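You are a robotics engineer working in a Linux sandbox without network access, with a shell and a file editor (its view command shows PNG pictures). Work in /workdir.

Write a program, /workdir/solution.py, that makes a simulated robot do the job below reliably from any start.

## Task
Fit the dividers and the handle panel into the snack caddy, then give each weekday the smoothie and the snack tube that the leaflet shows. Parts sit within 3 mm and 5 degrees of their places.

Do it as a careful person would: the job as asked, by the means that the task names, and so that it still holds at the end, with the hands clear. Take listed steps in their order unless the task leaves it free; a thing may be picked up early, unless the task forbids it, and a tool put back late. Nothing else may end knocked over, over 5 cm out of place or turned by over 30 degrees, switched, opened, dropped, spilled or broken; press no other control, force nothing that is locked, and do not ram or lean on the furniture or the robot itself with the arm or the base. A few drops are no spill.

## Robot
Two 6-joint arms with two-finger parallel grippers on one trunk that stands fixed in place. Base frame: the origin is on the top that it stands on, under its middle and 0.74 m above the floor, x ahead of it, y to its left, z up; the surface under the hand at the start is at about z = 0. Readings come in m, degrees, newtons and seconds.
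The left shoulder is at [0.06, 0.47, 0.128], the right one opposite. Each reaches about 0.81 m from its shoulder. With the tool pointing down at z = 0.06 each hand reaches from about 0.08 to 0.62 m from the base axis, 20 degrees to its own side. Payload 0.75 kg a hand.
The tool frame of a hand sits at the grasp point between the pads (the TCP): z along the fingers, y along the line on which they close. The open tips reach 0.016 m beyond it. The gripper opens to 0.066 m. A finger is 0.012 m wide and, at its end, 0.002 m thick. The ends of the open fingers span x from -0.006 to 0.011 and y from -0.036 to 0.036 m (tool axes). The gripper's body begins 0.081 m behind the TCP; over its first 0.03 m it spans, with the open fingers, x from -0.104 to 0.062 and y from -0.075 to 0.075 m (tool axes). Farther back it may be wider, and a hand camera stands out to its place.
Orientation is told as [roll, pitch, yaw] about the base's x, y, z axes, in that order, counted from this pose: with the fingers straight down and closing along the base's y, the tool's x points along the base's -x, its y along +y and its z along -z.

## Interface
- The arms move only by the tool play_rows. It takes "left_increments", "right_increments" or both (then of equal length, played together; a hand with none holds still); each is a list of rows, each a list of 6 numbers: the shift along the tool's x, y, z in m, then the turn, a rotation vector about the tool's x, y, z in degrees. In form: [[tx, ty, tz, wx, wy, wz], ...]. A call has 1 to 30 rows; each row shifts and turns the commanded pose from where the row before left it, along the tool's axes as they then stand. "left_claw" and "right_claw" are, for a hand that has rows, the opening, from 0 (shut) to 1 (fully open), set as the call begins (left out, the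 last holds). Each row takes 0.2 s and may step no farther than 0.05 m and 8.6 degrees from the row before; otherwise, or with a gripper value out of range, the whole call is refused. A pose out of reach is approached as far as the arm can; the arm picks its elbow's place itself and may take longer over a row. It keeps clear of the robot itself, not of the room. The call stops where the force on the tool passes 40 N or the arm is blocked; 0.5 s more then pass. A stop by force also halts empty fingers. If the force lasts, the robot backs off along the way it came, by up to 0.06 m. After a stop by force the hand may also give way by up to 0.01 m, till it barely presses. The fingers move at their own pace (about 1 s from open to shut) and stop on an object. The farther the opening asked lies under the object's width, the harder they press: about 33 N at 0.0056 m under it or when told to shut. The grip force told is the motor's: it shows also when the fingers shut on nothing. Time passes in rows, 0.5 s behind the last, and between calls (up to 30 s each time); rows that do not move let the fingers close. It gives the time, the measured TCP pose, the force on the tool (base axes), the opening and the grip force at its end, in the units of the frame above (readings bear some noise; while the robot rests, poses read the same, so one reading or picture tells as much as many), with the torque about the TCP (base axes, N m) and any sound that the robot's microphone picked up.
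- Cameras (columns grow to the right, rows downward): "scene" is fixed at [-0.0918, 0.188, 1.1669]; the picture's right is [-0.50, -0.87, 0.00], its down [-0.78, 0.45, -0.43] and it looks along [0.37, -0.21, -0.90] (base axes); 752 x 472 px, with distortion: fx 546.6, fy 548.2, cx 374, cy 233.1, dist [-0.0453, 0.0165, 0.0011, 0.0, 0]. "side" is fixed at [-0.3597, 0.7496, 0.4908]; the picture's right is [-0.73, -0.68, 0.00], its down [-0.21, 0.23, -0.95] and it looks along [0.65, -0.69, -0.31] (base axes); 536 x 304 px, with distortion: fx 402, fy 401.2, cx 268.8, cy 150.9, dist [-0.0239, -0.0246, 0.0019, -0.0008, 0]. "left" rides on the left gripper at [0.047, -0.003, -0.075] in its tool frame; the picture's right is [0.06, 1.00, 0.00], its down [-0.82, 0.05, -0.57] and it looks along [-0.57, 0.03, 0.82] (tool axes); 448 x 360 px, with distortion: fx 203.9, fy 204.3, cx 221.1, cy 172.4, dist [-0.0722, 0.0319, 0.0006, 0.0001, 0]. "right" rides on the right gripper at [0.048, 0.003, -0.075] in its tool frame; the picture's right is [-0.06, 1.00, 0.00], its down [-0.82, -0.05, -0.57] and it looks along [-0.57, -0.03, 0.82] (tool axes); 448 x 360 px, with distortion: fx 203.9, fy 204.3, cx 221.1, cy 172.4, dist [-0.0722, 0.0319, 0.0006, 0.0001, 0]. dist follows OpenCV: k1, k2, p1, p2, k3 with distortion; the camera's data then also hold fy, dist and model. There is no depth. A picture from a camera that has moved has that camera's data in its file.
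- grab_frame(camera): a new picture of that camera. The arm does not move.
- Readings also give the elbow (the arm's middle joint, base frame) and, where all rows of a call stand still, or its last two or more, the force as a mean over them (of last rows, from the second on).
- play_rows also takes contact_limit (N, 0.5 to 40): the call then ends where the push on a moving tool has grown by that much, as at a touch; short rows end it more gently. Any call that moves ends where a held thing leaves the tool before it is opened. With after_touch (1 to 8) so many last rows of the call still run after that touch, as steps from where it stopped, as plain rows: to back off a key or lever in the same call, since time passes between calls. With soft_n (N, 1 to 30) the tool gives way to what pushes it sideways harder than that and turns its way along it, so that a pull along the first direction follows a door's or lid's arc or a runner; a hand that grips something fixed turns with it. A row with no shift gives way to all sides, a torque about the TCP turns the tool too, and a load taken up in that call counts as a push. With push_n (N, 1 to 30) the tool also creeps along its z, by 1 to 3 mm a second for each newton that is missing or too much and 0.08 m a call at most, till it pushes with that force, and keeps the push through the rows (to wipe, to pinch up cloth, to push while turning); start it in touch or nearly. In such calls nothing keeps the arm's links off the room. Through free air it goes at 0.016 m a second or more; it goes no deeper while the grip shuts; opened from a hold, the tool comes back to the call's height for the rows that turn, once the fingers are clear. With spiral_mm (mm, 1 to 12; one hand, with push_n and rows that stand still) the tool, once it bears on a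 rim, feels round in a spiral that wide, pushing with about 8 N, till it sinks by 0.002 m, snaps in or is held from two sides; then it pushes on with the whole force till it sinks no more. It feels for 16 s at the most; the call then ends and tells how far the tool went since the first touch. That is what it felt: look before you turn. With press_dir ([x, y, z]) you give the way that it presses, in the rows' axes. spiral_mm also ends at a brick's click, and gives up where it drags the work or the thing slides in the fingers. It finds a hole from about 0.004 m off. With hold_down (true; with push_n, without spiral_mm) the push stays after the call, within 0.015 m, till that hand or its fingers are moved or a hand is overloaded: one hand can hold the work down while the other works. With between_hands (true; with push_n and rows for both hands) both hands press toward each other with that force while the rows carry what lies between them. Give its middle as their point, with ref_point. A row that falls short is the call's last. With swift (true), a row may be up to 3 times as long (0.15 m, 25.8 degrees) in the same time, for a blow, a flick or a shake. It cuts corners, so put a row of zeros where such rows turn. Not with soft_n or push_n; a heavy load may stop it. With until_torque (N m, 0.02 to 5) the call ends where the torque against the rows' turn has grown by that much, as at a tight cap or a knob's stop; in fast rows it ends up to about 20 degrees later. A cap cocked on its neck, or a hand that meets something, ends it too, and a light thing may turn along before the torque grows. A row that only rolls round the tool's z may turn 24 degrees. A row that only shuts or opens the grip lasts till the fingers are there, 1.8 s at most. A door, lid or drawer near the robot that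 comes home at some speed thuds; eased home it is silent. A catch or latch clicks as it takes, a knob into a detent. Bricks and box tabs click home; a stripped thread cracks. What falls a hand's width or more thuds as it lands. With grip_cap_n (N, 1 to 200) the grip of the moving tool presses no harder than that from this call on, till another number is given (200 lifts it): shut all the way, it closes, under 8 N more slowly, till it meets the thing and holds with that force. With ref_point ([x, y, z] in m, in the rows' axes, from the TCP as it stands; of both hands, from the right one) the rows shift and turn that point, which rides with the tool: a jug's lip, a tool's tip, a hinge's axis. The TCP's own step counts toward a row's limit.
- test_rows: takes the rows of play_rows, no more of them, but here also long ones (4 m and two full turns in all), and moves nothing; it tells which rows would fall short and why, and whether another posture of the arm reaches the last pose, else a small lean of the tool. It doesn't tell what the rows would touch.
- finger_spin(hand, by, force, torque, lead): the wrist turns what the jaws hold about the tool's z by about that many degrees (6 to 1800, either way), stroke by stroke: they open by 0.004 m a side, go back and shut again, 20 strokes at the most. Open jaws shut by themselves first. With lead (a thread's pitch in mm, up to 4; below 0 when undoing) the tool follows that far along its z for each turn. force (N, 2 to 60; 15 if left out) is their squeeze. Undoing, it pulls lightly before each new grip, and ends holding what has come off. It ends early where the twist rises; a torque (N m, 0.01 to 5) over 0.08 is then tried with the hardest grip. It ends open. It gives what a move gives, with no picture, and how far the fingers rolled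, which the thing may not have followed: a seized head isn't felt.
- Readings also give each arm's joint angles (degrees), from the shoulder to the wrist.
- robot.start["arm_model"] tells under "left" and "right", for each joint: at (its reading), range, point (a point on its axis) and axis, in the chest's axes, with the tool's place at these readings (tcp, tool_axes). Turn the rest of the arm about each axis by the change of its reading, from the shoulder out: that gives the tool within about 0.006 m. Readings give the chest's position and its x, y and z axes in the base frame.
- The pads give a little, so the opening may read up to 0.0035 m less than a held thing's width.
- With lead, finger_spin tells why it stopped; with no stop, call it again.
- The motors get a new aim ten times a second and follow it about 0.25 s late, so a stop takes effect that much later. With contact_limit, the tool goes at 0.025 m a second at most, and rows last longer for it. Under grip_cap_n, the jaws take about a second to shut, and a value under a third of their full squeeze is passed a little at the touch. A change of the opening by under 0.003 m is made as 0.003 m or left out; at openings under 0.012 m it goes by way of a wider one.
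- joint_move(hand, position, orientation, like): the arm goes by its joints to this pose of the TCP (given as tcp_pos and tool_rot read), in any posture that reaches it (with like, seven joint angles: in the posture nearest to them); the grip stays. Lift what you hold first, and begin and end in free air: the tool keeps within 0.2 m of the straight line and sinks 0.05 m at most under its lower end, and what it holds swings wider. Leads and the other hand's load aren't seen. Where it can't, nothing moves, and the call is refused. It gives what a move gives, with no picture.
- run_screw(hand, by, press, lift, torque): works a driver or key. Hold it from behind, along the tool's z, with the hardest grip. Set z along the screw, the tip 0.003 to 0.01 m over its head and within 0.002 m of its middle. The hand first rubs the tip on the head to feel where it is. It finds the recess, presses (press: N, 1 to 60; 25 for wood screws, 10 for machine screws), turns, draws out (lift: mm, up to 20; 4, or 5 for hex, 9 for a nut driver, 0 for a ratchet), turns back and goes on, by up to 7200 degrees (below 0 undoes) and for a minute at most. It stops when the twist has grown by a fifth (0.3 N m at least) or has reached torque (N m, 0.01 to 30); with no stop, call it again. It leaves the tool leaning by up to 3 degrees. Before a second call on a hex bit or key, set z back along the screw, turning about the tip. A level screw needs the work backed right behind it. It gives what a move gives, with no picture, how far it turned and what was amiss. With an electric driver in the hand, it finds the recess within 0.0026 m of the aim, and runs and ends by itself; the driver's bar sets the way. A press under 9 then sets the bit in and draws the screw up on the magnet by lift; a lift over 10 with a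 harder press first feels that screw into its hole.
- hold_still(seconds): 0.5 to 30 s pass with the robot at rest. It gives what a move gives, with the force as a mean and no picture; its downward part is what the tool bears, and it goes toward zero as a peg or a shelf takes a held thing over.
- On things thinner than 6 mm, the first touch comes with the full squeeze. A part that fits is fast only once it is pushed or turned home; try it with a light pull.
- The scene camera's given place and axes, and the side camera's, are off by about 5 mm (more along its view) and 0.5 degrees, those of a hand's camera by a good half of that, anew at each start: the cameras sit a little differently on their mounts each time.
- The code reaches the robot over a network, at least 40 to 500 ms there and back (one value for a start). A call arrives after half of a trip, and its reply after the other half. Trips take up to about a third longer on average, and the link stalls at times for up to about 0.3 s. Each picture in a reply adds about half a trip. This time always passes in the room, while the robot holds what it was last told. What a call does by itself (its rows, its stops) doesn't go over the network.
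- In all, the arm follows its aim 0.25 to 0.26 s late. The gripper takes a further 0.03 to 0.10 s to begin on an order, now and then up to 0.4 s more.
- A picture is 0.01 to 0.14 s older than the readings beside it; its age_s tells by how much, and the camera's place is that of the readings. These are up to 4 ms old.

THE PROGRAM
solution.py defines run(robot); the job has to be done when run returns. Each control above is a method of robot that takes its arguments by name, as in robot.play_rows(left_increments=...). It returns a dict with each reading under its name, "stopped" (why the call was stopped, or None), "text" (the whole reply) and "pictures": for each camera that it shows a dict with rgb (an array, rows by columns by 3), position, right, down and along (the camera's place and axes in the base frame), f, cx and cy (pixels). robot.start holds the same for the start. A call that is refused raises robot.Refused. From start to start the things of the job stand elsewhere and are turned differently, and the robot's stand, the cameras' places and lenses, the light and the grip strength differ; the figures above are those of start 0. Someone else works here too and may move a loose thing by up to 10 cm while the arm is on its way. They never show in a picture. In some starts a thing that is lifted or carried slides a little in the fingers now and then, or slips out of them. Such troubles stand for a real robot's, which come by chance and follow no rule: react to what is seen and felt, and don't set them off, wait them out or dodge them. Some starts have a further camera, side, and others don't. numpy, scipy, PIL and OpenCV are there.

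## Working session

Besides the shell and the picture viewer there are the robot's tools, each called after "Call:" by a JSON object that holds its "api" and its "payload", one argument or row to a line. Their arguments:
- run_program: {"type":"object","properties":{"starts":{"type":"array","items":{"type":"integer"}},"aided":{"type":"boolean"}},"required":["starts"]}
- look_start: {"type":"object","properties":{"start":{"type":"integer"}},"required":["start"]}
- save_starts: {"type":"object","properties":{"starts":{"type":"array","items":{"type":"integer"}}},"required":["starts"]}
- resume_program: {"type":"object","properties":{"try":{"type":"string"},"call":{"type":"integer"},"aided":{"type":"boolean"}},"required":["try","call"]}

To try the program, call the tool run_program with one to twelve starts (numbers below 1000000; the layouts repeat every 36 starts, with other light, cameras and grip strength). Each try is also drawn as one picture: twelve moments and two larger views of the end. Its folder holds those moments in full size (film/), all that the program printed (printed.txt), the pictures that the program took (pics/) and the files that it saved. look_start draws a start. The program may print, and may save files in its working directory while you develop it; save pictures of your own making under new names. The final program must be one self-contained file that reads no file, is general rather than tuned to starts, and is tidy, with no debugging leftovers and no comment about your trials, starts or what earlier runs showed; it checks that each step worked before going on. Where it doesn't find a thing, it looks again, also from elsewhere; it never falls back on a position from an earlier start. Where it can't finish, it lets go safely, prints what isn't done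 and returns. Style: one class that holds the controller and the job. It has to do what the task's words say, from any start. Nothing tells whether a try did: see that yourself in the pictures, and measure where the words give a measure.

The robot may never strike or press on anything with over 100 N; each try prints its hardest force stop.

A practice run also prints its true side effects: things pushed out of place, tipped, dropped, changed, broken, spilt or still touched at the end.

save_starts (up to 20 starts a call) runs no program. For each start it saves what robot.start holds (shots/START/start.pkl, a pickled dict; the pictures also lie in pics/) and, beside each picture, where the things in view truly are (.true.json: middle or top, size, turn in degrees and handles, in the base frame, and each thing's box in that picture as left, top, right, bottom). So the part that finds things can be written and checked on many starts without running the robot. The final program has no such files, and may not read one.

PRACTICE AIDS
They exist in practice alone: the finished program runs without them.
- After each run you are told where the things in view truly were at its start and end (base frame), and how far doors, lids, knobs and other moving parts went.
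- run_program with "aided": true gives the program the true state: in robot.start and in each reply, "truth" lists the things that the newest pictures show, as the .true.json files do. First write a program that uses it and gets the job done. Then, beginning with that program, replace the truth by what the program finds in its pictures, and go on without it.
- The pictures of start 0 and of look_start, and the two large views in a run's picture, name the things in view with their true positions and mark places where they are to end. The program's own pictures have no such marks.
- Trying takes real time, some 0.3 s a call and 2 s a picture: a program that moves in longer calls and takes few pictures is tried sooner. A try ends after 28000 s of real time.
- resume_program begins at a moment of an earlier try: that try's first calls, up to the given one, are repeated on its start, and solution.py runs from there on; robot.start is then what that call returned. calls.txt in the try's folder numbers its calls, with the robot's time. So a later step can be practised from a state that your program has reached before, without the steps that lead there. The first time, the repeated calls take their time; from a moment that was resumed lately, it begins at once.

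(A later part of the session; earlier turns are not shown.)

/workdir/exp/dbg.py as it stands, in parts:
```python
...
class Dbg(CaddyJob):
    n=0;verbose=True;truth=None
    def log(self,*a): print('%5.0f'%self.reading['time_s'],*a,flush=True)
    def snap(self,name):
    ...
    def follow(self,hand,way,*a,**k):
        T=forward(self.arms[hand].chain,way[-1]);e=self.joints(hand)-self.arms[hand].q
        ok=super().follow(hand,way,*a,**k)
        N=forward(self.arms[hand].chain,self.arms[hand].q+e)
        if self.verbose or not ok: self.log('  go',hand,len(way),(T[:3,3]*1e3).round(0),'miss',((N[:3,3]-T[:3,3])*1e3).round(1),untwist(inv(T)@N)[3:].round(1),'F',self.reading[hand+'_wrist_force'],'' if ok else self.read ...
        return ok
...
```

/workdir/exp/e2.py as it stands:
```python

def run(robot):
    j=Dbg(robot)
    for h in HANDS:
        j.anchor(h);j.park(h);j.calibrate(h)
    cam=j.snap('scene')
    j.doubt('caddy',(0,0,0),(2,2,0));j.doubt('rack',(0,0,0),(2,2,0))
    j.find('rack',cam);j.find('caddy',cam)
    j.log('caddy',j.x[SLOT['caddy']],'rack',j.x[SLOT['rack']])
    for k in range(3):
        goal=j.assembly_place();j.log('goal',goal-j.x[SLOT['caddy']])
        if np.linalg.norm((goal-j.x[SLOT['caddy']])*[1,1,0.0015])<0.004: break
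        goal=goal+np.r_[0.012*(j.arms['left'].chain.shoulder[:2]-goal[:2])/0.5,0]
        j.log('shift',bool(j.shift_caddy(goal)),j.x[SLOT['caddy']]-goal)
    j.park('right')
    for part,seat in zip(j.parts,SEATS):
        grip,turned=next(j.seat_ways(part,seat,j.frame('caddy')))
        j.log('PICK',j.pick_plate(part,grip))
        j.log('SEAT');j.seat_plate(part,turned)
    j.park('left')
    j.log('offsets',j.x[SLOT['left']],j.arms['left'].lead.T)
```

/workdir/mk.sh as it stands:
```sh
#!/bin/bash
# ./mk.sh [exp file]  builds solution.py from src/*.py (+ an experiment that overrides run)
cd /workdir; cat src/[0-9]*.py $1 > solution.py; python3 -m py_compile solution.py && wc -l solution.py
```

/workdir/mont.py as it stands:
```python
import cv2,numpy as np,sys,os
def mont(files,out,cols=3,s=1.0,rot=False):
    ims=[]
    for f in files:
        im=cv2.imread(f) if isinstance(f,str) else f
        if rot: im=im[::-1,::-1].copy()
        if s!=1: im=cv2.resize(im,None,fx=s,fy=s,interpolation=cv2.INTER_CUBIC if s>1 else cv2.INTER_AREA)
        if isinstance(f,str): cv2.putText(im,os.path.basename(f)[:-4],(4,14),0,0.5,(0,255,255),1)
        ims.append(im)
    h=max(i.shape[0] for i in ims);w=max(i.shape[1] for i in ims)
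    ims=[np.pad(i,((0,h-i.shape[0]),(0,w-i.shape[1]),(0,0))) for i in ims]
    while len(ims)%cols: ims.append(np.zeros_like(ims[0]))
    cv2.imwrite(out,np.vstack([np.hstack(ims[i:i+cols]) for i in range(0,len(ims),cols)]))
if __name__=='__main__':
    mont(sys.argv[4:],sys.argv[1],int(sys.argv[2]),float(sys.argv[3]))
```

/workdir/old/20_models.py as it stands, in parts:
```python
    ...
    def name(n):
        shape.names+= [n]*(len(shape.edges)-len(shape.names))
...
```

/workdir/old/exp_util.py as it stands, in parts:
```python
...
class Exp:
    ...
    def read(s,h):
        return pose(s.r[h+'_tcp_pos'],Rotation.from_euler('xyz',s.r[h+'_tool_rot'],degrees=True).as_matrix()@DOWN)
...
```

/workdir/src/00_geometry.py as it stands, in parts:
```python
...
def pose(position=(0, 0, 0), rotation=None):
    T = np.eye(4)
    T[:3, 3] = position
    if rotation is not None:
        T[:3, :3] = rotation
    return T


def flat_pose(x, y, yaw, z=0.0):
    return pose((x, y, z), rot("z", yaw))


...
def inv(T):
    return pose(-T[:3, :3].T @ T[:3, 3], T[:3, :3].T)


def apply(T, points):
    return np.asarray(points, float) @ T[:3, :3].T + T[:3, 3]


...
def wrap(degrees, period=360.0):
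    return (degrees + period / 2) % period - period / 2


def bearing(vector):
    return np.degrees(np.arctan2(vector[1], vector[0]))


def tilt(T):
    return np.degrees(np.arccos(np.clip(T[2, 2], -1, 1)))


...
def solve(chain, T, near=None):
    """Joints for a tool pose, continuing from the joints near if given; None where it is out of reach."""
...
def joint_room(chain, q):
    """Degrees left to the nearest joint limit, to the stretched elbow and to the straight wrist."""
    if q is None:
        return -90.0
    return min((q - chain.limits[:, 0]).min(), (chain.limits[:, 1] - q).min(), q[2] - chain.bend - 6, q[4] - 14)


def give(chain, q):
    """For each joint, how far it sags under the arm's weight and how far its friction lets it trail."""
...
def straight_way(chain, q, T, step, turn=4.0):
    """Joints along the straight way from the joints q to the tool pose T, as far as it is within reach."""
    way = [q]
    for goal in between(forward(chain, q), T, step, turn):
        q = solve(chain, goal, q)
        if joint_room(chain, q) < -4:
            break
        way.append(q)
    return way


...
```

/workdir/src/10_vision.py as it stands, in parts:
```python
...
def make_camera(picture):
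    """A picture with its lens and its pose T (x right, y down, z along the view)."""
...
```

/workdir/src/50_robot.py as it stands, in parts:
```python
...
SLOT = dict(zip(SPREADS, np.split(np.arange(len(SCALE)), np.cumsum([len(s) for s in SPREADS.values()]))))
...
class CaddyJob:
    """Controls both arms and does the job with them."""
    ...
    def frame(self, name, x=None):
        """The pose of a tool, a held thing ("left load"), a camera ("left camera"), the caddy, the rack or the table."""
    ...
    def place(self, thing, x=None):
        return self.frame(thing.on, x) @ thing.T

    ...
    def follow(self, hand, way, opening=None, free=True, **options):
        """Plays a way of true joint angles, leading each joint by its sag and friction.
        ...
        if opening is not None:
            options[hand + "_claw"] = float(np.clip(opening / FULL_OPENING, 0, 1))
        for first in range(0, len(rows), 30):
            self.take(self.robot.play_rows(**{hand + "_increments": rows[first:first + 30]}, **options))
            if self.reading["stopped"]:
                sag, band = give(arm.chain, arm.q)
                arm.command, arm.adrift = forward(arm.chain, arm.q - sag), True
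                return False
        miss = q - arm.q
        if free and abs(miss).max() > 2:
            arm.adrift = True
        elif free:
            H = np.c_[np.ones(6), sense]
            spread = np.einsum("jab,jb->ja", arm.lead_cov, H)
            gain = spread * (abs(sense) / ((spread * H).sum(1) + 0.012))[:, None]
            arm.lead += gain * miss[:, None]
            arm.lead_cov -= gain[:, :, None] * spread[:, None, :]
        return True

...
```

View /workdir/runs/009_start0/film.png

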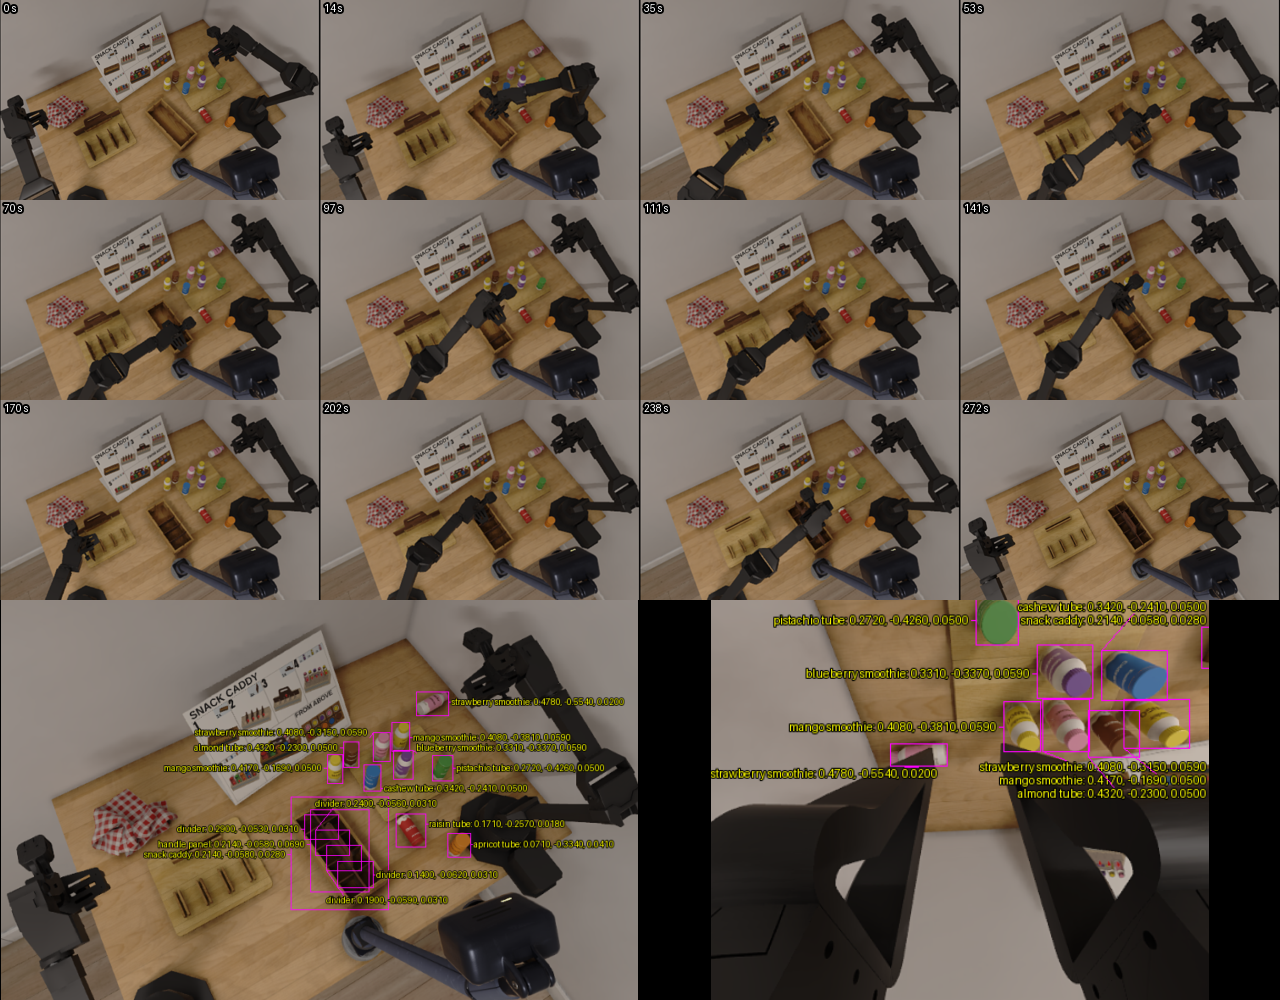

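```bash
cd /workdir; python3 - <<'EOF'
s=open('src/00_geometry.py').read()
s=s.replace("q[2] - chain.bend - 6, q[4] - 14)","q[2] - chain.bend - 24, q[4] - 14)")
s=s.replace("        if joint_room(chain, q) < -4:\n            break\n","        if q is None or (q < chain.limits[:, 0]).any() or (q > chain.limits[:, 1]).any():\n            break\n")
open('src/00_geometry.py','w').write(s)
s=open('src/50_robot.py').read()
s=s.replace("        miss = q - arm.q\n","        miss = q - arm.q\n        arm.sense = sense\n")
open('src/50_robot.py','w').write(s)
s=open('exp/dbg.py').read()
s=s.replace("        ok=super().follow(hand,way,*a,**k)\n","        A=self.arms[hand];q0=A.q.copy();lead=A.lead.copy()\n        ok=super().follow(hand,way,*a,**k)\n        pickle.dump(dict(h=hand,q0=q0,q=A.q,goal=way[-1]-e,c=solve(A.chain,A.command,A.q),sense=getattr(A,'sense',0),lead=lead,free=k.get('free',True),held=bool(A.held),chain=A.chain,n=len(way)),open('moves.pkl','ab'))\n")
s=s.replace("print('%5.0f'%self.reading['time_s'],*a,flush=True)","print('%5.0f'%self.reading['time_s'],*a,flush=True,file=open('log.txt','a'))")
open('exp/dbg.py','w').write(s)
EOF
cat exp/dbg.py exp/e2.py > exp/_e.py; ./mk.sh exp/_e.py
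```

```text
1057 solution.py
```

Call:
{"api": "run_program", "payload": {
  "starts": [2,3,5,7],
  "aided": true
}}

```text
start 2: the program ran to its end; ended at 291 s after 218 calls; force stops 0; side effects: none; picture: runs/010_start2/film.png
truly, at the start (base frame, m): snack caddy middle [0.309, -0.027, 0.028], turned -18.0 degrees; divider middle [0.293, 0.342, 0.034], turned 0.0 degrees; divider middle [0.293, 0.282, 0.034], turned 0.0 degrees; divider middle [0.293, 0.222, 0.034], turned 0.0 degrees; divider middle [0.293, 0.162, 0.034], turned 0.0 degrees; handle panel middle [0.408, 0.252, 0.072], turned -90.0 degrees; strawberry smoothie middle [0.378, -0.314, 0.059], turned -179.0 degrees; mango smoothie middle [0.333, -0.249, 0.059], turned -96.0 degrees; blueberry smoothie middle [0.408, -0.249, 0.059], turned -87.0 degrees; strawberry smoothie middle [0.382, -0.467, 0.059], turned -111.0 degrees; mango smoothie middle [0.408, -0.381, 0.059], turned -69.0 degrees; raisin tube middle [0.058, -0.259, 0.041], turned 28.0 degrees; pistachio tube middle [0.345, -0.392, 0.05], turned 70.0 degrees; apricot tube middle [0.255, -0.345, 0.05], turned 168.0 degrees; cashew tube middle [0.319, -0.321, 0.05], turned -57.0 degrees; almond tube middle [0.258, -0.249, 0.05], turned -108.0 degrees
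truly, at the end (base frame, m): snack caddy middle [0.31, -0.028, 0.028], turned -19.0 degrees; divider middle [0.38, -0.052, 0.031], turned -109.0 degrees; divider middle [0.333, -0.037, 0.031], turned -109.0 degrees; divider middle [0.286, -0.021, 0.031], turned -109.0 degrees; divider middle [0.239, 0.003, 0.054], turned 61.0 degrees; handle panel middle [0.309, 0.459, 0.248], turned -176.0 degrees; strawberry smoothie middle [0.378, -0.314, 0.059], turned -179.0 degrees; mango smoothie middle [0.333, -0.249, 0.059], turned -96.0 degrees; blueberry smoothie middle [0.408, -0.249, 0.059], turned -87.0 degrees; strawberry smoothie middle [0.382, -0.467, 0.059], turned -111.0 degrees; mango smoothie middle [0.408, -0.381, 0.059], turned -69.0 degrees; raisin tube middle [0.058, -0.259, 0.041], turned 28.0 degrees; pistachio tube middle [0.345, -0.392, 0.05], turned 70.0 degrees; apricot tube middle [0.255, -0.345, 0.05], turned 168.0 degrees; cashew tube middle [0.319, -0.321, 0.05], turned -57.0 degrees; almond tube middle [0.258, -0.249, 0.05], turned -108.0 degrees

start 3: the program ran to its end; ended at 290 s after 147 calls; force stops 0; side effects: none; picture: runs/010_start3/film.png
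truly, at the start (base frame, m): snack caddy middle [0.22, -0.078, 0.028], turned -160.0 degrees; divider middle [0.236, 0.335, 0.034], turned 20.0 degrees; divider middle [0.256, 0.278, 0.034], turned 20.0 degrees; divider middle [0.277, 0.222, 0.034], turned 20.0 degrees; divider middle [0.297, 0.165, 0.034], turned 20.0 degrees; handle panel middle [0.375, 0.289, 0.072], turned -70.0 degrees; strawberry smoothie middle [0.434, -0.173, 0.05], turned -19.0 degrees; mango smoothie middle [0.333, -0.249, 0.059], turned -96.0 degrees; blueberry smoothie middle [0.507, -0.323, 0.019], turned -91.0 degrees; strawberry smoothie middle [0.327, -0.447, 0.059], turned 116.0 degrees; mango smoothie middle [0.416, -0.422, 0.059], turned -64.0 degrees; raisin tube middle [0.175, -0.268, 0.041], turned -105.0 degrees; pistachio tube middle [0.333, -0.381, 0.05], turned -84.0 degrees; apricot tube middle [0.157, -0.357, 0.041], turned -51.0 degrees; cashew tube middle [0.409, -0.257, 0.05], turned 158.0 degrees; almond tube middle [0.258, -0.249, 0.05], turned -108.0 degrees
truly, at the end (base frame, m): snack caddy middle [0.206, -0.048, 0.028], turned -154.0 degrees; divider middle [0.273, -0.015, 0.031], turned -63.0 degrees; divider middle [0.228, -0.037, 0.031], turned -63.0 degrees; divider middle [0.184, -0.059, 0.031], turned -63.0 degrees; divider middle [0.139, -0.081, 0.031], turned -63.0 degrees; handle panel middle [0.207, -0.048, 0.069], turned 26.0 degrees; strawberry smoothie middle [0.434, -0.173, 0.05], turned -19.0 degrees; mango smoothie middle [0.333, -0.249, 0.059], turned -96.0 degrees; blueberry smoothie middle [0.507, -0.323, 0.019], turned -91.0 degrees; strawberry smoothie middle [0.327, -0.447, 0.059], turned 116.0 degrees; mango smoothie middle [0.416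, -0.422, 0.059], turned -64.0 degrees; raisin tube middle [0.175, -0.268, 0.041], turned -105.0 degrees; pistachio tube middle [0.333, -0.381, 0.05], turned -84.0 degrees; apricot tube middle [0.157, -0.357, 0.041], turned -51.0 degrees; cashew tube middle [0.409, -0.257, 0.05], turned 158.0 degrees; almond tube middle [0.258, -0.249, 0.05], turned -108.0 degrees

start 5: the program ran to its end; ended at 237 s after 150 calls; force stops 0; side effects: none; picture: runs/010_start5/film.png
truly, at the start (base frame, m): snack caddy middle [0.27, -0.041, 0.028], turned 118.0 degrees; divider middle [0.293, 0.342, 0.034], turned 0.0 degrees; divider middle [0.293, 0.282, 0.034], turned 0.0 degrees; divider middle [0.293, 0.222, 0.034], turned 0.0 degrees; divider middle [0.293, 0.162, 0.034], turned 0.0 degrees; handle panel middle [0.408, 0.252, 0.072], turned -90.0 degrees; strawberry smoothie middle [0.428, -0.292, 0.059], turned 165.0 degrees; mango smoothie middle [0.27, -0.429, 0.059], turned 135.0 degrees; blueberry smoothie middle [0.406, -0.224, 0.059], turned -24.0 degrees; strawberry smoothie middle [0.437, -0.558, 0.019], turned 3.0 degrees; mango smoothie middle [0.408, -0.381, 0.059], turned -69.0 degrees; raisin tube middle [0.258, -0.315, 0.05], turned -76.0 degrees; pistachio tube middle [0.331, -0.231, 0.05], turned -16.0 degrees; apricot tube middle [0.12, -0.347, 0.041], turned -104.0 degrees; cashew tube middle [0.354, -0.322, 0.05], turned 90.0 degrees; almond tube middle [0.258, -0.249, 0.05], turned -108.0 degrees
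truly, at the end (base frame, m): snack caddy middle [0.256, -0.019, 0.028], turned 137.0 degrees; divider middle [0.311, -0.07, 0.031], turned -133.0 degrees; divider middle [0.275, -0.036, 0.031], turned -133.0 degrees; divider middle [0.238, -0.002, 0.031], turned 47.0 degrees; divider middle [0.202, 0.032, 0.031], turned 47.0 degrees; handle panel middle [0.257, -0.019, 0.069], turned 137.0 degrees; strawberry smoothie middle [0.428, -0.292, 0.059], turned 165.0 degrees; mango smoothie middle [0.27, -0.429, 0.059], turned 135.0 degrees; blueberry smoothie middle [0.406, -0.224, 0.059], turned -24.0 degrees; strawberry smoothie middle [0.437, -0.558, 0.019], turned 3.0 degrees; mango smoothie middle [0.408, -0.381, 0.059], turned -69.0 degrees; raisin tube middle [0.258, -0.315, 0.05], turned -76.0 degrees; pistachio tube middle [0.331, -0.231, 0.05], turned -16.0 degrees; apricot tube middle [0.12, -0.347, 0.041], turned -104.0 degrees; cashew tube middle [0.354, -0.322, 0.05], turned 90.0 degrees; almond tube middle [0.258, -0.249, 0.05], turned -108.0 degrees

start 7: the program ran to its end; ended at 311 s after 195 calls; force stops 0; side effects: none; picture: runs/010_start7/film.png
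truly, at the start (base frame, m): snack caddy middle [0.296, -0.058, 0.028], turned -18.0 degrees; divider middle [0.231, 0.334, 0.034], turned 21.0 degrees; divider middle [0.252, 0.278, 0.034], turned 21.0 degrees; divider middle [0.274, 0.222, 0.034], turned 21.0 degrees; divider middle [0.296, 0.167, 0.034], turned 21.0 degrees; handle panel middle [0.37, 0.292, 0.072], turned -69.0 degrees; strawberry smoothie middle [0.408, -0.315, 0.059], turned -105.0 degrees; mango smoothie middle [0.333, -0.249, 0.059], turned -96.0 degrees; blueberry smoothie middle [0.466, -0.153, 0.019], turned 175.0 degrees; strawberry smoothie middle [0.385, -0.451, 0.059], turned -3.0 degrees; mango smoothie middle [0.408, -0.381, 0.059], turned -69.0 degrees; raisin tube middle [0.116, -0.327, 0.041], turned 108.0 degrees; pistachio tube middle [0.296, -0.419, 0.05], turned 9.0 degrees; apricot tube middle [0.17, -0.31, 0.041], turned -9.0 degrees; cashew tube middle [0.333, -0.315, 0.05], turned -100.0 degrees; almond tube middle [0.248, -0.23, 0.05], turned 58.0 degrees
truly, at the end (base frame, m): snack caddy middle [0.297, -0.058, 0.028], turned -18.0 degrees; divider middle [0.368, -0.082, 0.031], turned -108.0 degrees; divider middle [0.32, -0.066, 0.031], turned -109.0 degrees; divider middle [0.273, -0.049, 0.031], turned -108.0 degrees; divider middle [0.226, -0.034, 0.031], turned -108.0 degrees; handle panel middle [0.29, -0.055, 0.104], turned 161.0 degrees; strawberry smoothie middle [0.408, -0.315, 0.059], turned -105.0 degrees; mango smoothie middle [0.333, -0.249, 0.059], turned -96.0 degrees; blueberry smoothie middle [0.466, -0.153, 0.019], turned 175.0 degrees; strawberry smoothie middle [0.385, -0.451, 0.059], turned -3.0 degrees; mango smoothie middle [0.408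, -0.381, 0.059], turned -69.0 degrees; raisin tube middle [0.116, -0.327, 0.041], turned 108.0 degrees; pistachio tube middle [0.296, -0.419, 0.05], turned 9.0 degrees; apricot tube middle [0.17, -0.31, 0.041], turned -9.0 degrees; cashew tube middle [0.333, -0.315, 0.05], turned -100.0 degrees; almond tube middle [0.248, -0.23, 0.05], turned 58.0 degrees
```

```bash
cd /workdir; grep -E "goal|shift|caddy" runs/010_start[27]/log.txt | cut -c1-130; awk '/PICK/{n++} n==1' runs/010_start2/log.txt | cut -c1-120 | head -70
```

```text
runs/010_start2/log.txt:    6 caddy [  0.31  -0.04 -18.73] rack [ 0.29  0.24 -0.32]
runs/010_start2/log.txt:    6 goal [-0.  0.  0.]
runs/010_start7/log.txt:    7 caddy [  0.3   -0.06 -17.72] rack [ 0.26  0.25 21.6 ]
runs/010_start7/log.txt:    7 goal [-0.  0.  0.]
   22 PICK 0.0029
   22 SEAT
   31   go left 34 [227. -21. 105.] miss [-0.4 -1.6  3.2] [ 0.1  0.2 -0.1] F [1.8, -6.6, 1.1] 
   31   obs 6 left camera score 0.67 sup 182 [-3.4  0.4 -1.9] [-0.7  0.1 -0.5]
   32   go left 1 [226. -14.  97.] miss [-0.3  0.2 -3.8] [-0.1 -0.2  0. ] F [3.0, -10.7, 1.7] 
   33   go left 1 [226. -14.  97.] miss [-0.2 -0.1 -1.3] [-0.  -0.1  0.2] F [0.0, 1.4, -2.9] 
   34   go left 1 [226. -14.  97.] miss [-0.4 -0.6  0.5] [-0.1 -0.1  0.1] F [1.6, -4.7, -1.7] 
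   35   go left 1 [226. -14.  97.] miss [-0.8  1.  -2.3] [-0.1  0.   0. ] F [3.2, -11.2, -0.4] 
   35   obs 7 left camera score 0.70 sup 192 [ 0.2 -0.6 -0.1] [-0.2 -0.3 -0.1]
   36   go left 1 [225. -13.  96.] miss [-0.4  0.6 -1. ] [-0.3  0.  -0.1] F [-0.6, 2.5, -1.5] 
   37   go left 1 [225. -13.  96.] miss [ 0.8 -0.3 -0.9] [ 0.2 -0.   0. ] F [1.7, -3.8, 0.5] 
   38   go left 1 [225. -13.  96.] miss [-0.4 -0.8 -1. ] [0.  0.1 0. ] F [1.3, -4.4, -0.6] 
   39   go left 1 [225. -13.  96.] miss [ 0.2 -0.4  0.9] [0.1 0.  0. ] F [2.3, -6.7, -0.6] 
   41   go left 6 [225. -13.  85.] miss [-0.9 -0.8  0.9] [0.2 0.3 0.4] F [1.6, -6.7, 4.6] 
   44   go left 11 [225. -13.  42.] miss [ 0.3 -0.7 28. ] [ 1.1  1.1 -0.2] F [-3.7, 10.1, 25.0] 
   46   grip (0.02,) {} -> 0.0198 0.1
   48   go left 4 [225. -14. 120.] miss [-1.1  1.5 -1.2] [-0.2 -0.1  0.1] F [0.5, 0.9, -3.3] 
   48   obs 8 left camera score 0.66 sup 252 [-0.  -0.3  0.1] [-0.2  0.4 -0.1]
   56   go left 30 [271. 222. 107.] miss [1.3 0.3 1.4] [-0.1  0.   0.1] F [0.3, -0.6, 2.7] 
   56   obs 9 left camera score 0.72 sup 341 [ 0.6 -0.1 -0.7] [ 0.1  0.1 -0.1]
   57   go left 2 [273. 222.  82.] miss [0.8 1.4 0.7] [-0.2 -0.2 -0. ] F [2.4, -0.8, 2.3] 
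   58   go left 1 [273. 222.  82.] miss [ 1.1 -1.8 -0.3] [ 0.3  0.  -0.2] F [-0.5, 1.1, -0.5] 
   59   go left 1 [273. 222.  82.] miss [-0.3  1.5 -1.8] [-0.3  0.3 -0. ] F [3.8, -3.8, -0.4] 
   60   go left 1 [273. 222.  82.] miss [-0.2 -0.3  0.3] [-0.1  0.2  0.1] F [-0.8, 0.6, -3.6] 
   60   obs 10 left camera score 0.74 sup 293 [0.3 0.1 0.2] [ 0.1 -0.   0.1]
   62   go left 3 [273. 222.  47.] miss [-0.3  0.7  0.2] [ 0.1 -0.  -0.1] F [0.8, -0.1, 1.8] 
   63   go left 1 [273. 222.  47.] miss [-1.1  1.6 -0.9] [-0.3  0.2 -0.1] F [-2.1, 5.1, -0.8] 
   64   go left 1 [273. 222.  47.] miss [-0.4 -0.  -0.9] [-0.  0. -0.] F [-1.1, 2.4, -1.0] 
   65   go left 1 [273. 222.  47.] miss [ 0.3 -0.2  0.8] [-0.2  0.   0.2] F [0.8, 0.1, -3.3] 
   66   go left 1 [273. 222.  47.] miss [-1.   0.2 -0.8] [0.  0.1 0.1] F [2.7, -3.7, -0.1] 
   67   grip (0,) {} -> 0.0029 32.6
   69   go left 4 [272. 223.  77.] miss [ 0.6 -0.3 -0.5] [ 0.  -0.1  0.3] F [0.4, 0.1, -3.7] 
```

```bash
cd /workdir; ls runs/010_start2/o00[5-8]*; python3 mont.py v/a.png 2 1 runs/010_start2/o00[5-8]*.jpg; python3 -c "
import pickle
for n in (5,6,7,8):
    d=pickle.load(open('runs/010_start2/s%03d.pkl'%n,'rb')) if 0 else None
"; cat >> dev.py <<'EOF'
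class _U(pickle.Unpickler):
    def find_class(s,m,n): return globals()[n] if m in('__main__','<run_path>') else super().find_class(m,n)
def snapshot(run,n):
    d=_U(open(f'/workdir/runs/{run}/s{n:03d}.pkl','rb')).load()
    j=CaddyJob.__new__(CaddyJob);j.__dict__.update(d['state']);j.reading=d['reading']
    cam=make_camera(d['pic']);cam.name=d['name']+' camera';cam.T=j.frame(cam.name);cam.n=n
    return j,cam,d['truth']
def stream(f):
    F=open(f,'rb')
    while 1:
        try: yield pickle.load(F)
        except EOFError: return
EOF
python3 -c "
from dev import *
for n in (5,6,7,8):
    j,c,t=snapshot('010_start2',n)
    print(n,j.x[SLOT['caddy']],[(x['centre'],x['yaw'],x['tilt']) for x in t if x['name'] in('divider','snack caddy')][:5])
"
```

```text
runs/010_start2/o005_262.jpg
runs/010_start2/o006_64.jpg
runs/010_start2/o007_64.jpg
runs/010_start2/o008_100.jpgTraceback (most recent call last):
  File "<string>", line 2, in <module>
    from dev import *
  File "/workdir/dev.py", line 3, in <module>
    for f in sorted(glob.glob('/workdir/src/[0-8]*.py')): exec(compile(open(f).read(),f,'exec'))
                                                               ~~~~~~~^^^^^^^^^^^^^^^^^^^^^^^^^
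  File "/workdir/src/60_parts.py", line 4
    def wall_grips(self):
IndentationError: unexpected indent
```

View /workdir/v/a.png

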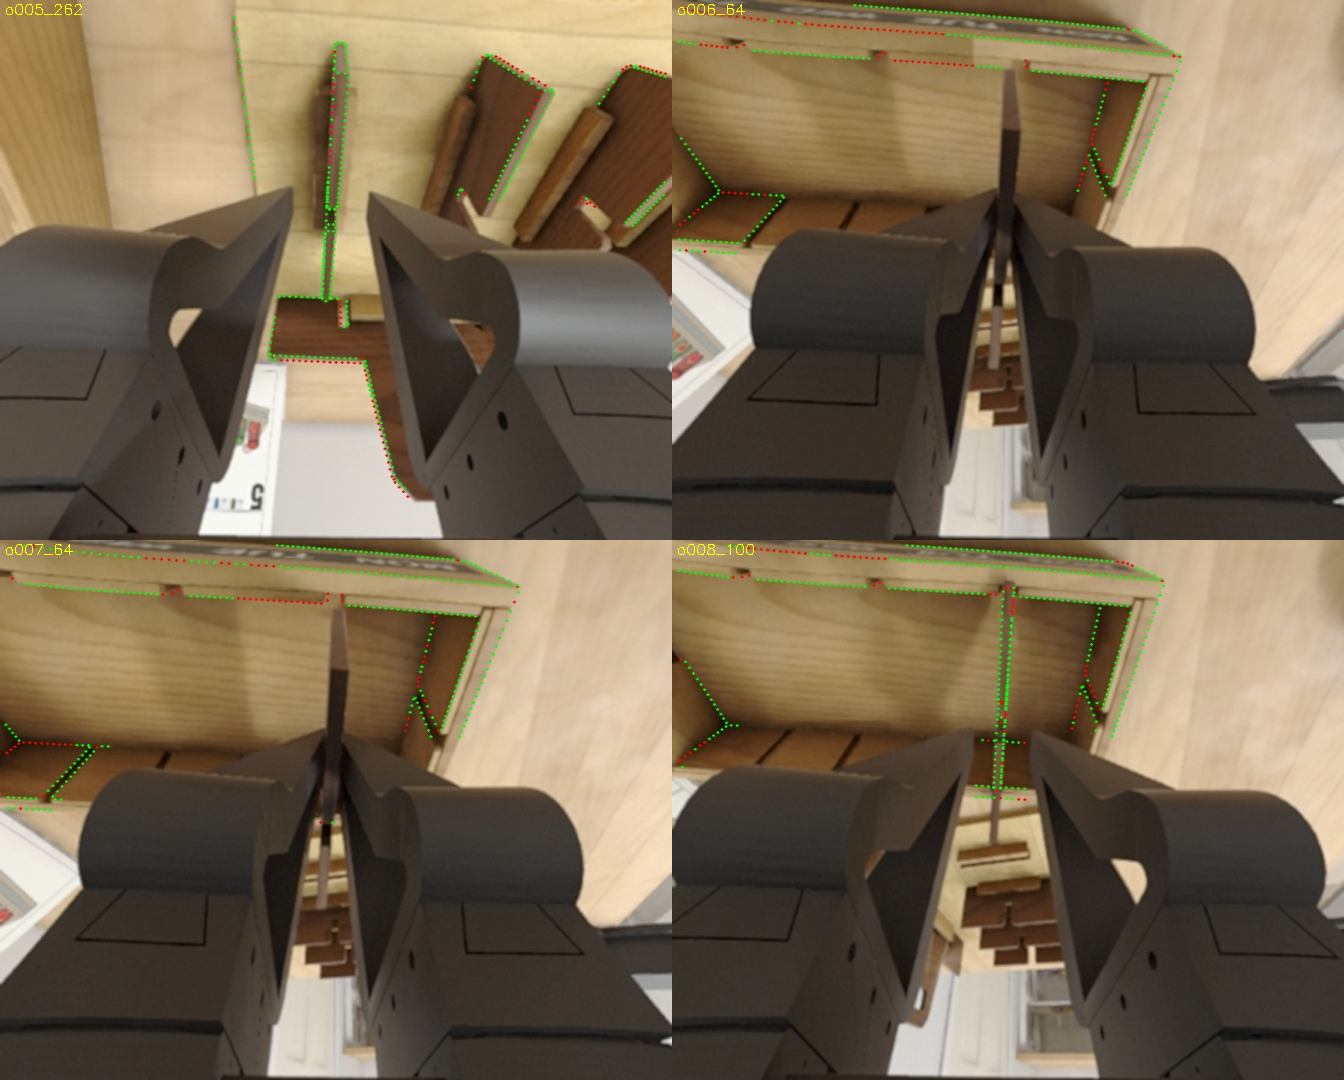

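```bash
cd /workdir; python3 - <<'EOF'
s=open('dev.py').read()
s=s.replace("for f in sorted(glob.glob('/workdir/src/[0-8]*.py')): exec(compile(open(f).read(),f,'exec'))","open('/tmp/all_src.py','w').write(''.join(open(f).read() for f in sorted(glob.glob('/workdir/src/[0-8]*.py'))))\nexec(compile(open('/tmp/all_src.py').read(),'/tmp/all_src.py','exec'))")
open('dev.py','w').write(s)
EOF
cat > t11.py <<'EOF'
from dev import *
for run in sys.argv[1:]:
  print(run)
  for f in sorted(glob.glob(f'runs/{run}/s0*.pkl')):
    n=int(f[-7:-4]);j,c,t=snapshot(run,n)
    p=j.arms['left'].held
    if not p or not t: continue
    C=[x for x in t if x['name']=='snack caddy'];E=j.place(p)@pose((0,0,p.size.height/2))
    D=[x for x in t if x['name']==p.name and np.linalg.norm(x['centre']-E[:3,3])<0.03]
    if not C or not D: continue
    C=flat_pose(*C[0]['centre'][:2],C[0]['yaw']);D=D[0]
    a=apply(inv(C),D['centre']);Ce=j.frame('caddy')
    if abs(wrap(bearing(Ce[:,0])-bearing(C[:,0])))>90: Ce=Ce@flat_pose(0,0,180)
    b=apply(inv(Ce),E[:3,3])
    print(n,p.name[:3],'true',(a*1e3).round(1),'%5.1f'%wrap(D['yaw']-bearing(C[:,0]),90),D['tilt'],D['foot_top_z'],'| est',(b*1e3).round(1),'%5.1f'%wrap(bearing(E[:,0])-bearing(Ce[:,0]),90),'%.1f'%tilt(E),'| err',((b-a)*1e3).round(1))
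EOF
python3 t11.py 010_start2 010_start7 | awk 'NR%2==1 || /start/'
```

```text
010_start2
7 div true [-76.8   3.4  82. ]  -1.0 0 [0.057, 0.106] | est [-76.1   0.7  81.7]  -0.0 0.1 | err [ 0.7 -2.8 -0.3]
12 div true [-24.   -0.9  86. ]   0.0 0 [0.061, 0.111] | est [-25.7  -0.2  84.9]  -0.1 0.2 | err [-1.7  0.6 -1.1]
14 div true [-24.4   0.1  86. ]   0.0 0 [0.061, 0.11] | est [-24.7   0.1  84.9]  -0.1 0.1 | err [-0.4 -0.  -1.1]
19 div true [26.6 -0.8 84. ]   0.0 0 [0.06, 0.109] | est [25.   0.3 84.1]  -0.0 0.2 | err [-1.5  1.1  0.1]
21 div true [25.6 -1.1 86. ]   0.0 0 [0.061, 0.111] | est [26.2 -1.1 86.2]   0.1 0.5 | err [0.5 0.1 0.2]
26 div true [72.7  0.7 83. ]   0.0 0 [0.058, 0.108] | est [73.5  0.5 82.6]  -0.0 0.4 | err [ 0.7 -0.3 -0.4]
31 han true [  0.7  -1.9 128. ]   0.0 1 [0.065, 0.191] | est [  1.1  -1.5 125.4]  -0.1 0.7 | err [ 0.4  0.4 -2.6]
33 han true [ -0.9  -0.3 125. ]   0.0 1 [0.061, 0.189] | est [ -0.9  -0.1 122.9]  -0.1 0.1 | err [ 0.1  0.3 -2.1]
35 han true [ -0.6  -1.3 125. ]   0.0 1 [0.06, 0.189] | est [  0.2  -0.5 122.2]  -0.2 0.3 | err [ 0.8  0.8 -2.8]
37 han true [ -0.9  -0.3 125. ]   0.0 1 [0.06, 0.189] | est [  0.1  -0.1 122.1]  -0.0 0.2 | err [ 1.1  0.2 -2.9]
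39 han true [ -0.6  -1.3 124. ]   1.0 1 [0.059, 0.189] | est [  0.3  -0.5 122.1]   0.2 0.1 | err [ 1.   0.7 -1.9]
010_start7
6 div true [-74.7  -3.2  93. ]   0.0 0 [0.069, 0.118] | est [-76.   -3.2  94.2]   0.1 0.1 | err [-1.3  0.   1.2]
11 div true [-30.4  -0.4  91. ]  -1.0 0 [0.067, 0.116] | est [-29.8  -0.5  92.1]  -0.5 0.1 | err [ 0.6 -0.1  1.1]
13 div true [-22.8  -1.1  90. ]   0.0 1 [0.065, 0.116] | est [-23.   -1.6  89.2]  -0.1 0.1 | err [-0.2 -0.6 -0.8]
18 div true [23.7  1.8 94. ]   0.0 0 [0.069, 0.119] | est [23.9  1.4 93.1]  -0.3 0.3 | err [ 0.2 -0.4 -0.9]
23 div true [74.9  0.4 93. ]   0.0 1 [0.068, 0.118] | est [75.7 -0.7 91.2]  -0.5 0.4 | err [ 0.7 -1.2 -1.8]
28 han true [ -3.2   0.  127. ]  -1.0 0 [0.064, 0.19] | est [ -1.5   0.7 127.9]  -0.0 0.4 | err [1.6 0.7 0.9]
30 han true [ -1.9  -0.6 126. ]  -1.0 0 [0.063, 0.189] | est [  0.5  -0.5 125.1]   0.1 0.2 | err [ 2.4  0.1 -0.9]
32 han true [ -3.2   0.  125. ]  -1.0 1 [0.062, 0.189] | est [ -0.    0.2 125.3]   0.0 0.2 | err [3.1 0.2 0.3]
34 han true [ -3.2   0.  127. ]  -1.0 1 [0.063, 0.19] | est [  0.7   0.4 126.1]   0.3 0.0 | err [ 3.9  0.4 -0.9]
36 han true [ -3.5   1.  127. ]  -1.0 1 [0.063, 0.192] | est [  0.4   1.  127.1]   0.2 0.2 | err [ 3.8 -0.   0.1]
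```

```bash
cd /workdir; cat > t12.py <<'EOF'
from dev import *
for run in sorted(glob.glob('runs/010*')):
    M=[m for m in stream(run+'/moves.pkl') if m['h']=='left' and m['free'] and m['c'] is not None]
    print(run,len(M))
    for j in range(6):
        out=[]
        for big in (1,0):
            R=[m for m in M if abs(m['sense'][j])>0 and (abs(m['q']-m['q0'])[j]>0.5 if big else 0.03<abs(m['q']-m['q0'])[j]<=0.5) and abs(m['c']-m['q']).max()<3.5]
            if len(R)<6: continue
            G=np.array([give(m['chain'],m['q']) for m in R])[:,:,j]
            y=np.array([(m['c']-m['q'])[j] for m in R])+G[:,0];s=np.array([m['sense'][j] for m in R])
            A=np.c_[np.ones(len(s)),s*G[:,1],[m['held'] for m in R]]
            w=np.linalg.lstsq(A,y,rcond=None)[0];out.append('n%d %s sd %.2f'%(len(R),w.round(2),(y-A@w).std()))
        print(' ',j,*out)
EOF
python3 t12.py
```

```text
runs/010_start2 127
  0 n13 [-0.39  0.81  0.16] sd 0.31 n45 [-0.21  1.09  0.05] sd 0.10
  1 n33 [0.04 1.13 0.15] sd 0.22 n63 [-0.01  1.01  0.11] sd 0.16
  2 n42 [-0.04  1.02 -0.2 ] sd 0.50 n65 [-0.01  0.86 -0.17] sd 0.27
  3 n23 [ 0.23  0.44 -0.11] sd 0.22 n66 [ 0.17  0.66 -0.01] sd 0.19
  4 n46 [ 0.08 -0.23  0.05] sd 0.29 n63 [ 0.1   0.27 -0.04] sd 0.23
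  5 n36 [-0.41  0.5   0.15] sd 0.32 n55 [-0.3   0.62  0.07] sd 0.15
runs/010_start3 73
  0 n12 [ 0.13  0.58 -0.04] sd 0.19 n25 [-0.03  0.73  0.1 ] sd 0.10
  1 n30 [-0.03  1.19 -0.16] sd 0.21 n22 [-0.19  1.07  0.09] sd 0.21
  2 n35 [0.27 0.83 0.02] sd 0.27 n26 [0.12 0.89 0.18] sd 0.21
  3 n19 [ 0.2   0.29 -0.21] sd 0.18 n34 [ 0.11  1.05 -0.12] sd 0.18
  4 n41 [-0.18  0.06 -0.03] sd 0.22 n24 [-0.12  0.85 -0.09] sd 0.14
  5 n25 [-0.04  1.04  0.13] sd 0.17 n33 [-0.13  0.81  0.18] sd 0.18
runs/010_start5 79
  0 n13 [-0.02 -0.1  -0.15] sd 0.17 n21 [-0.15  0.79  0.03] sd 0.15
  1 n33 [-0.18  0.94  0.11] sd 0.30 n30 [-0.26  1.02  0.06] sd 0.18
  2 n42 [ 0.01  1.17 -0.12] sd 0.30 n29 [ 0.15  1.16 -0.17] sd 0.16
  3 n25 [-0.06  0.77 -0.05] sd 0.33 n42 [-0.05  1.23 -0.04] sd 0.25
  4 n43 [ 0.23  0.98 -0.1 ] sd 0.31 n28 [ 0.34  1.62 -0.21] sd 0.34
  5 n37 [-0.08  0.75 -0.01] sd 0.36 n30 [ 0.07  1.19 -0.17] sd 0.26
runs/010_start7 108
  0 n13 [-0.08  0.53  0.25] sd 0.24 n32 [0.01 0.74 0.05] sd 0.17
  1 n32 [0.13 0.86 0.28] sd 0.27 n44 [0.08 1.11 0.04] sd 0.19
  2 n54 [-0.29  0.97 -0.11] sd 0.50 n39 [-0.09  1.53 -0.5 ] sd 0.38
  3 n23 [ 0.06  0.73 -0.12] sd 0.19 n60 [ 0.08  1.03 -0.04] sd 0.22
  4 n46 [0.18 0.98 0.06] sd 0.30 n44 [0.14 1.74 0.17] sd 0.22
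  5 n32 [-0.09  0.62  0.09] sd 0.27 n55 [-0.02  0.75  0.06] sd 0.20
```

```bash
cd /workdir
ls runs/003_start0/pics/*.png | xargs -n1 basename | tr '\n' ' '; python3 - <<'EOF'
from mont import mont
import glob
f=sorted(glob.glob('runs/003_start0/pics/*right.png'))
mont(f[:9],'v/a.png',3,1.0,rot=True)
EOF
```

```text
000_left.png 000_right.png 000_scene.png 000_side.png 002_left.png 008_left.png 011_left.png 014_left.png 017_left.png 021_left.png 023_left.png 025_left.png 028_left.png 030_left.png 034_right.png 037_right.png 041_right.png 
```

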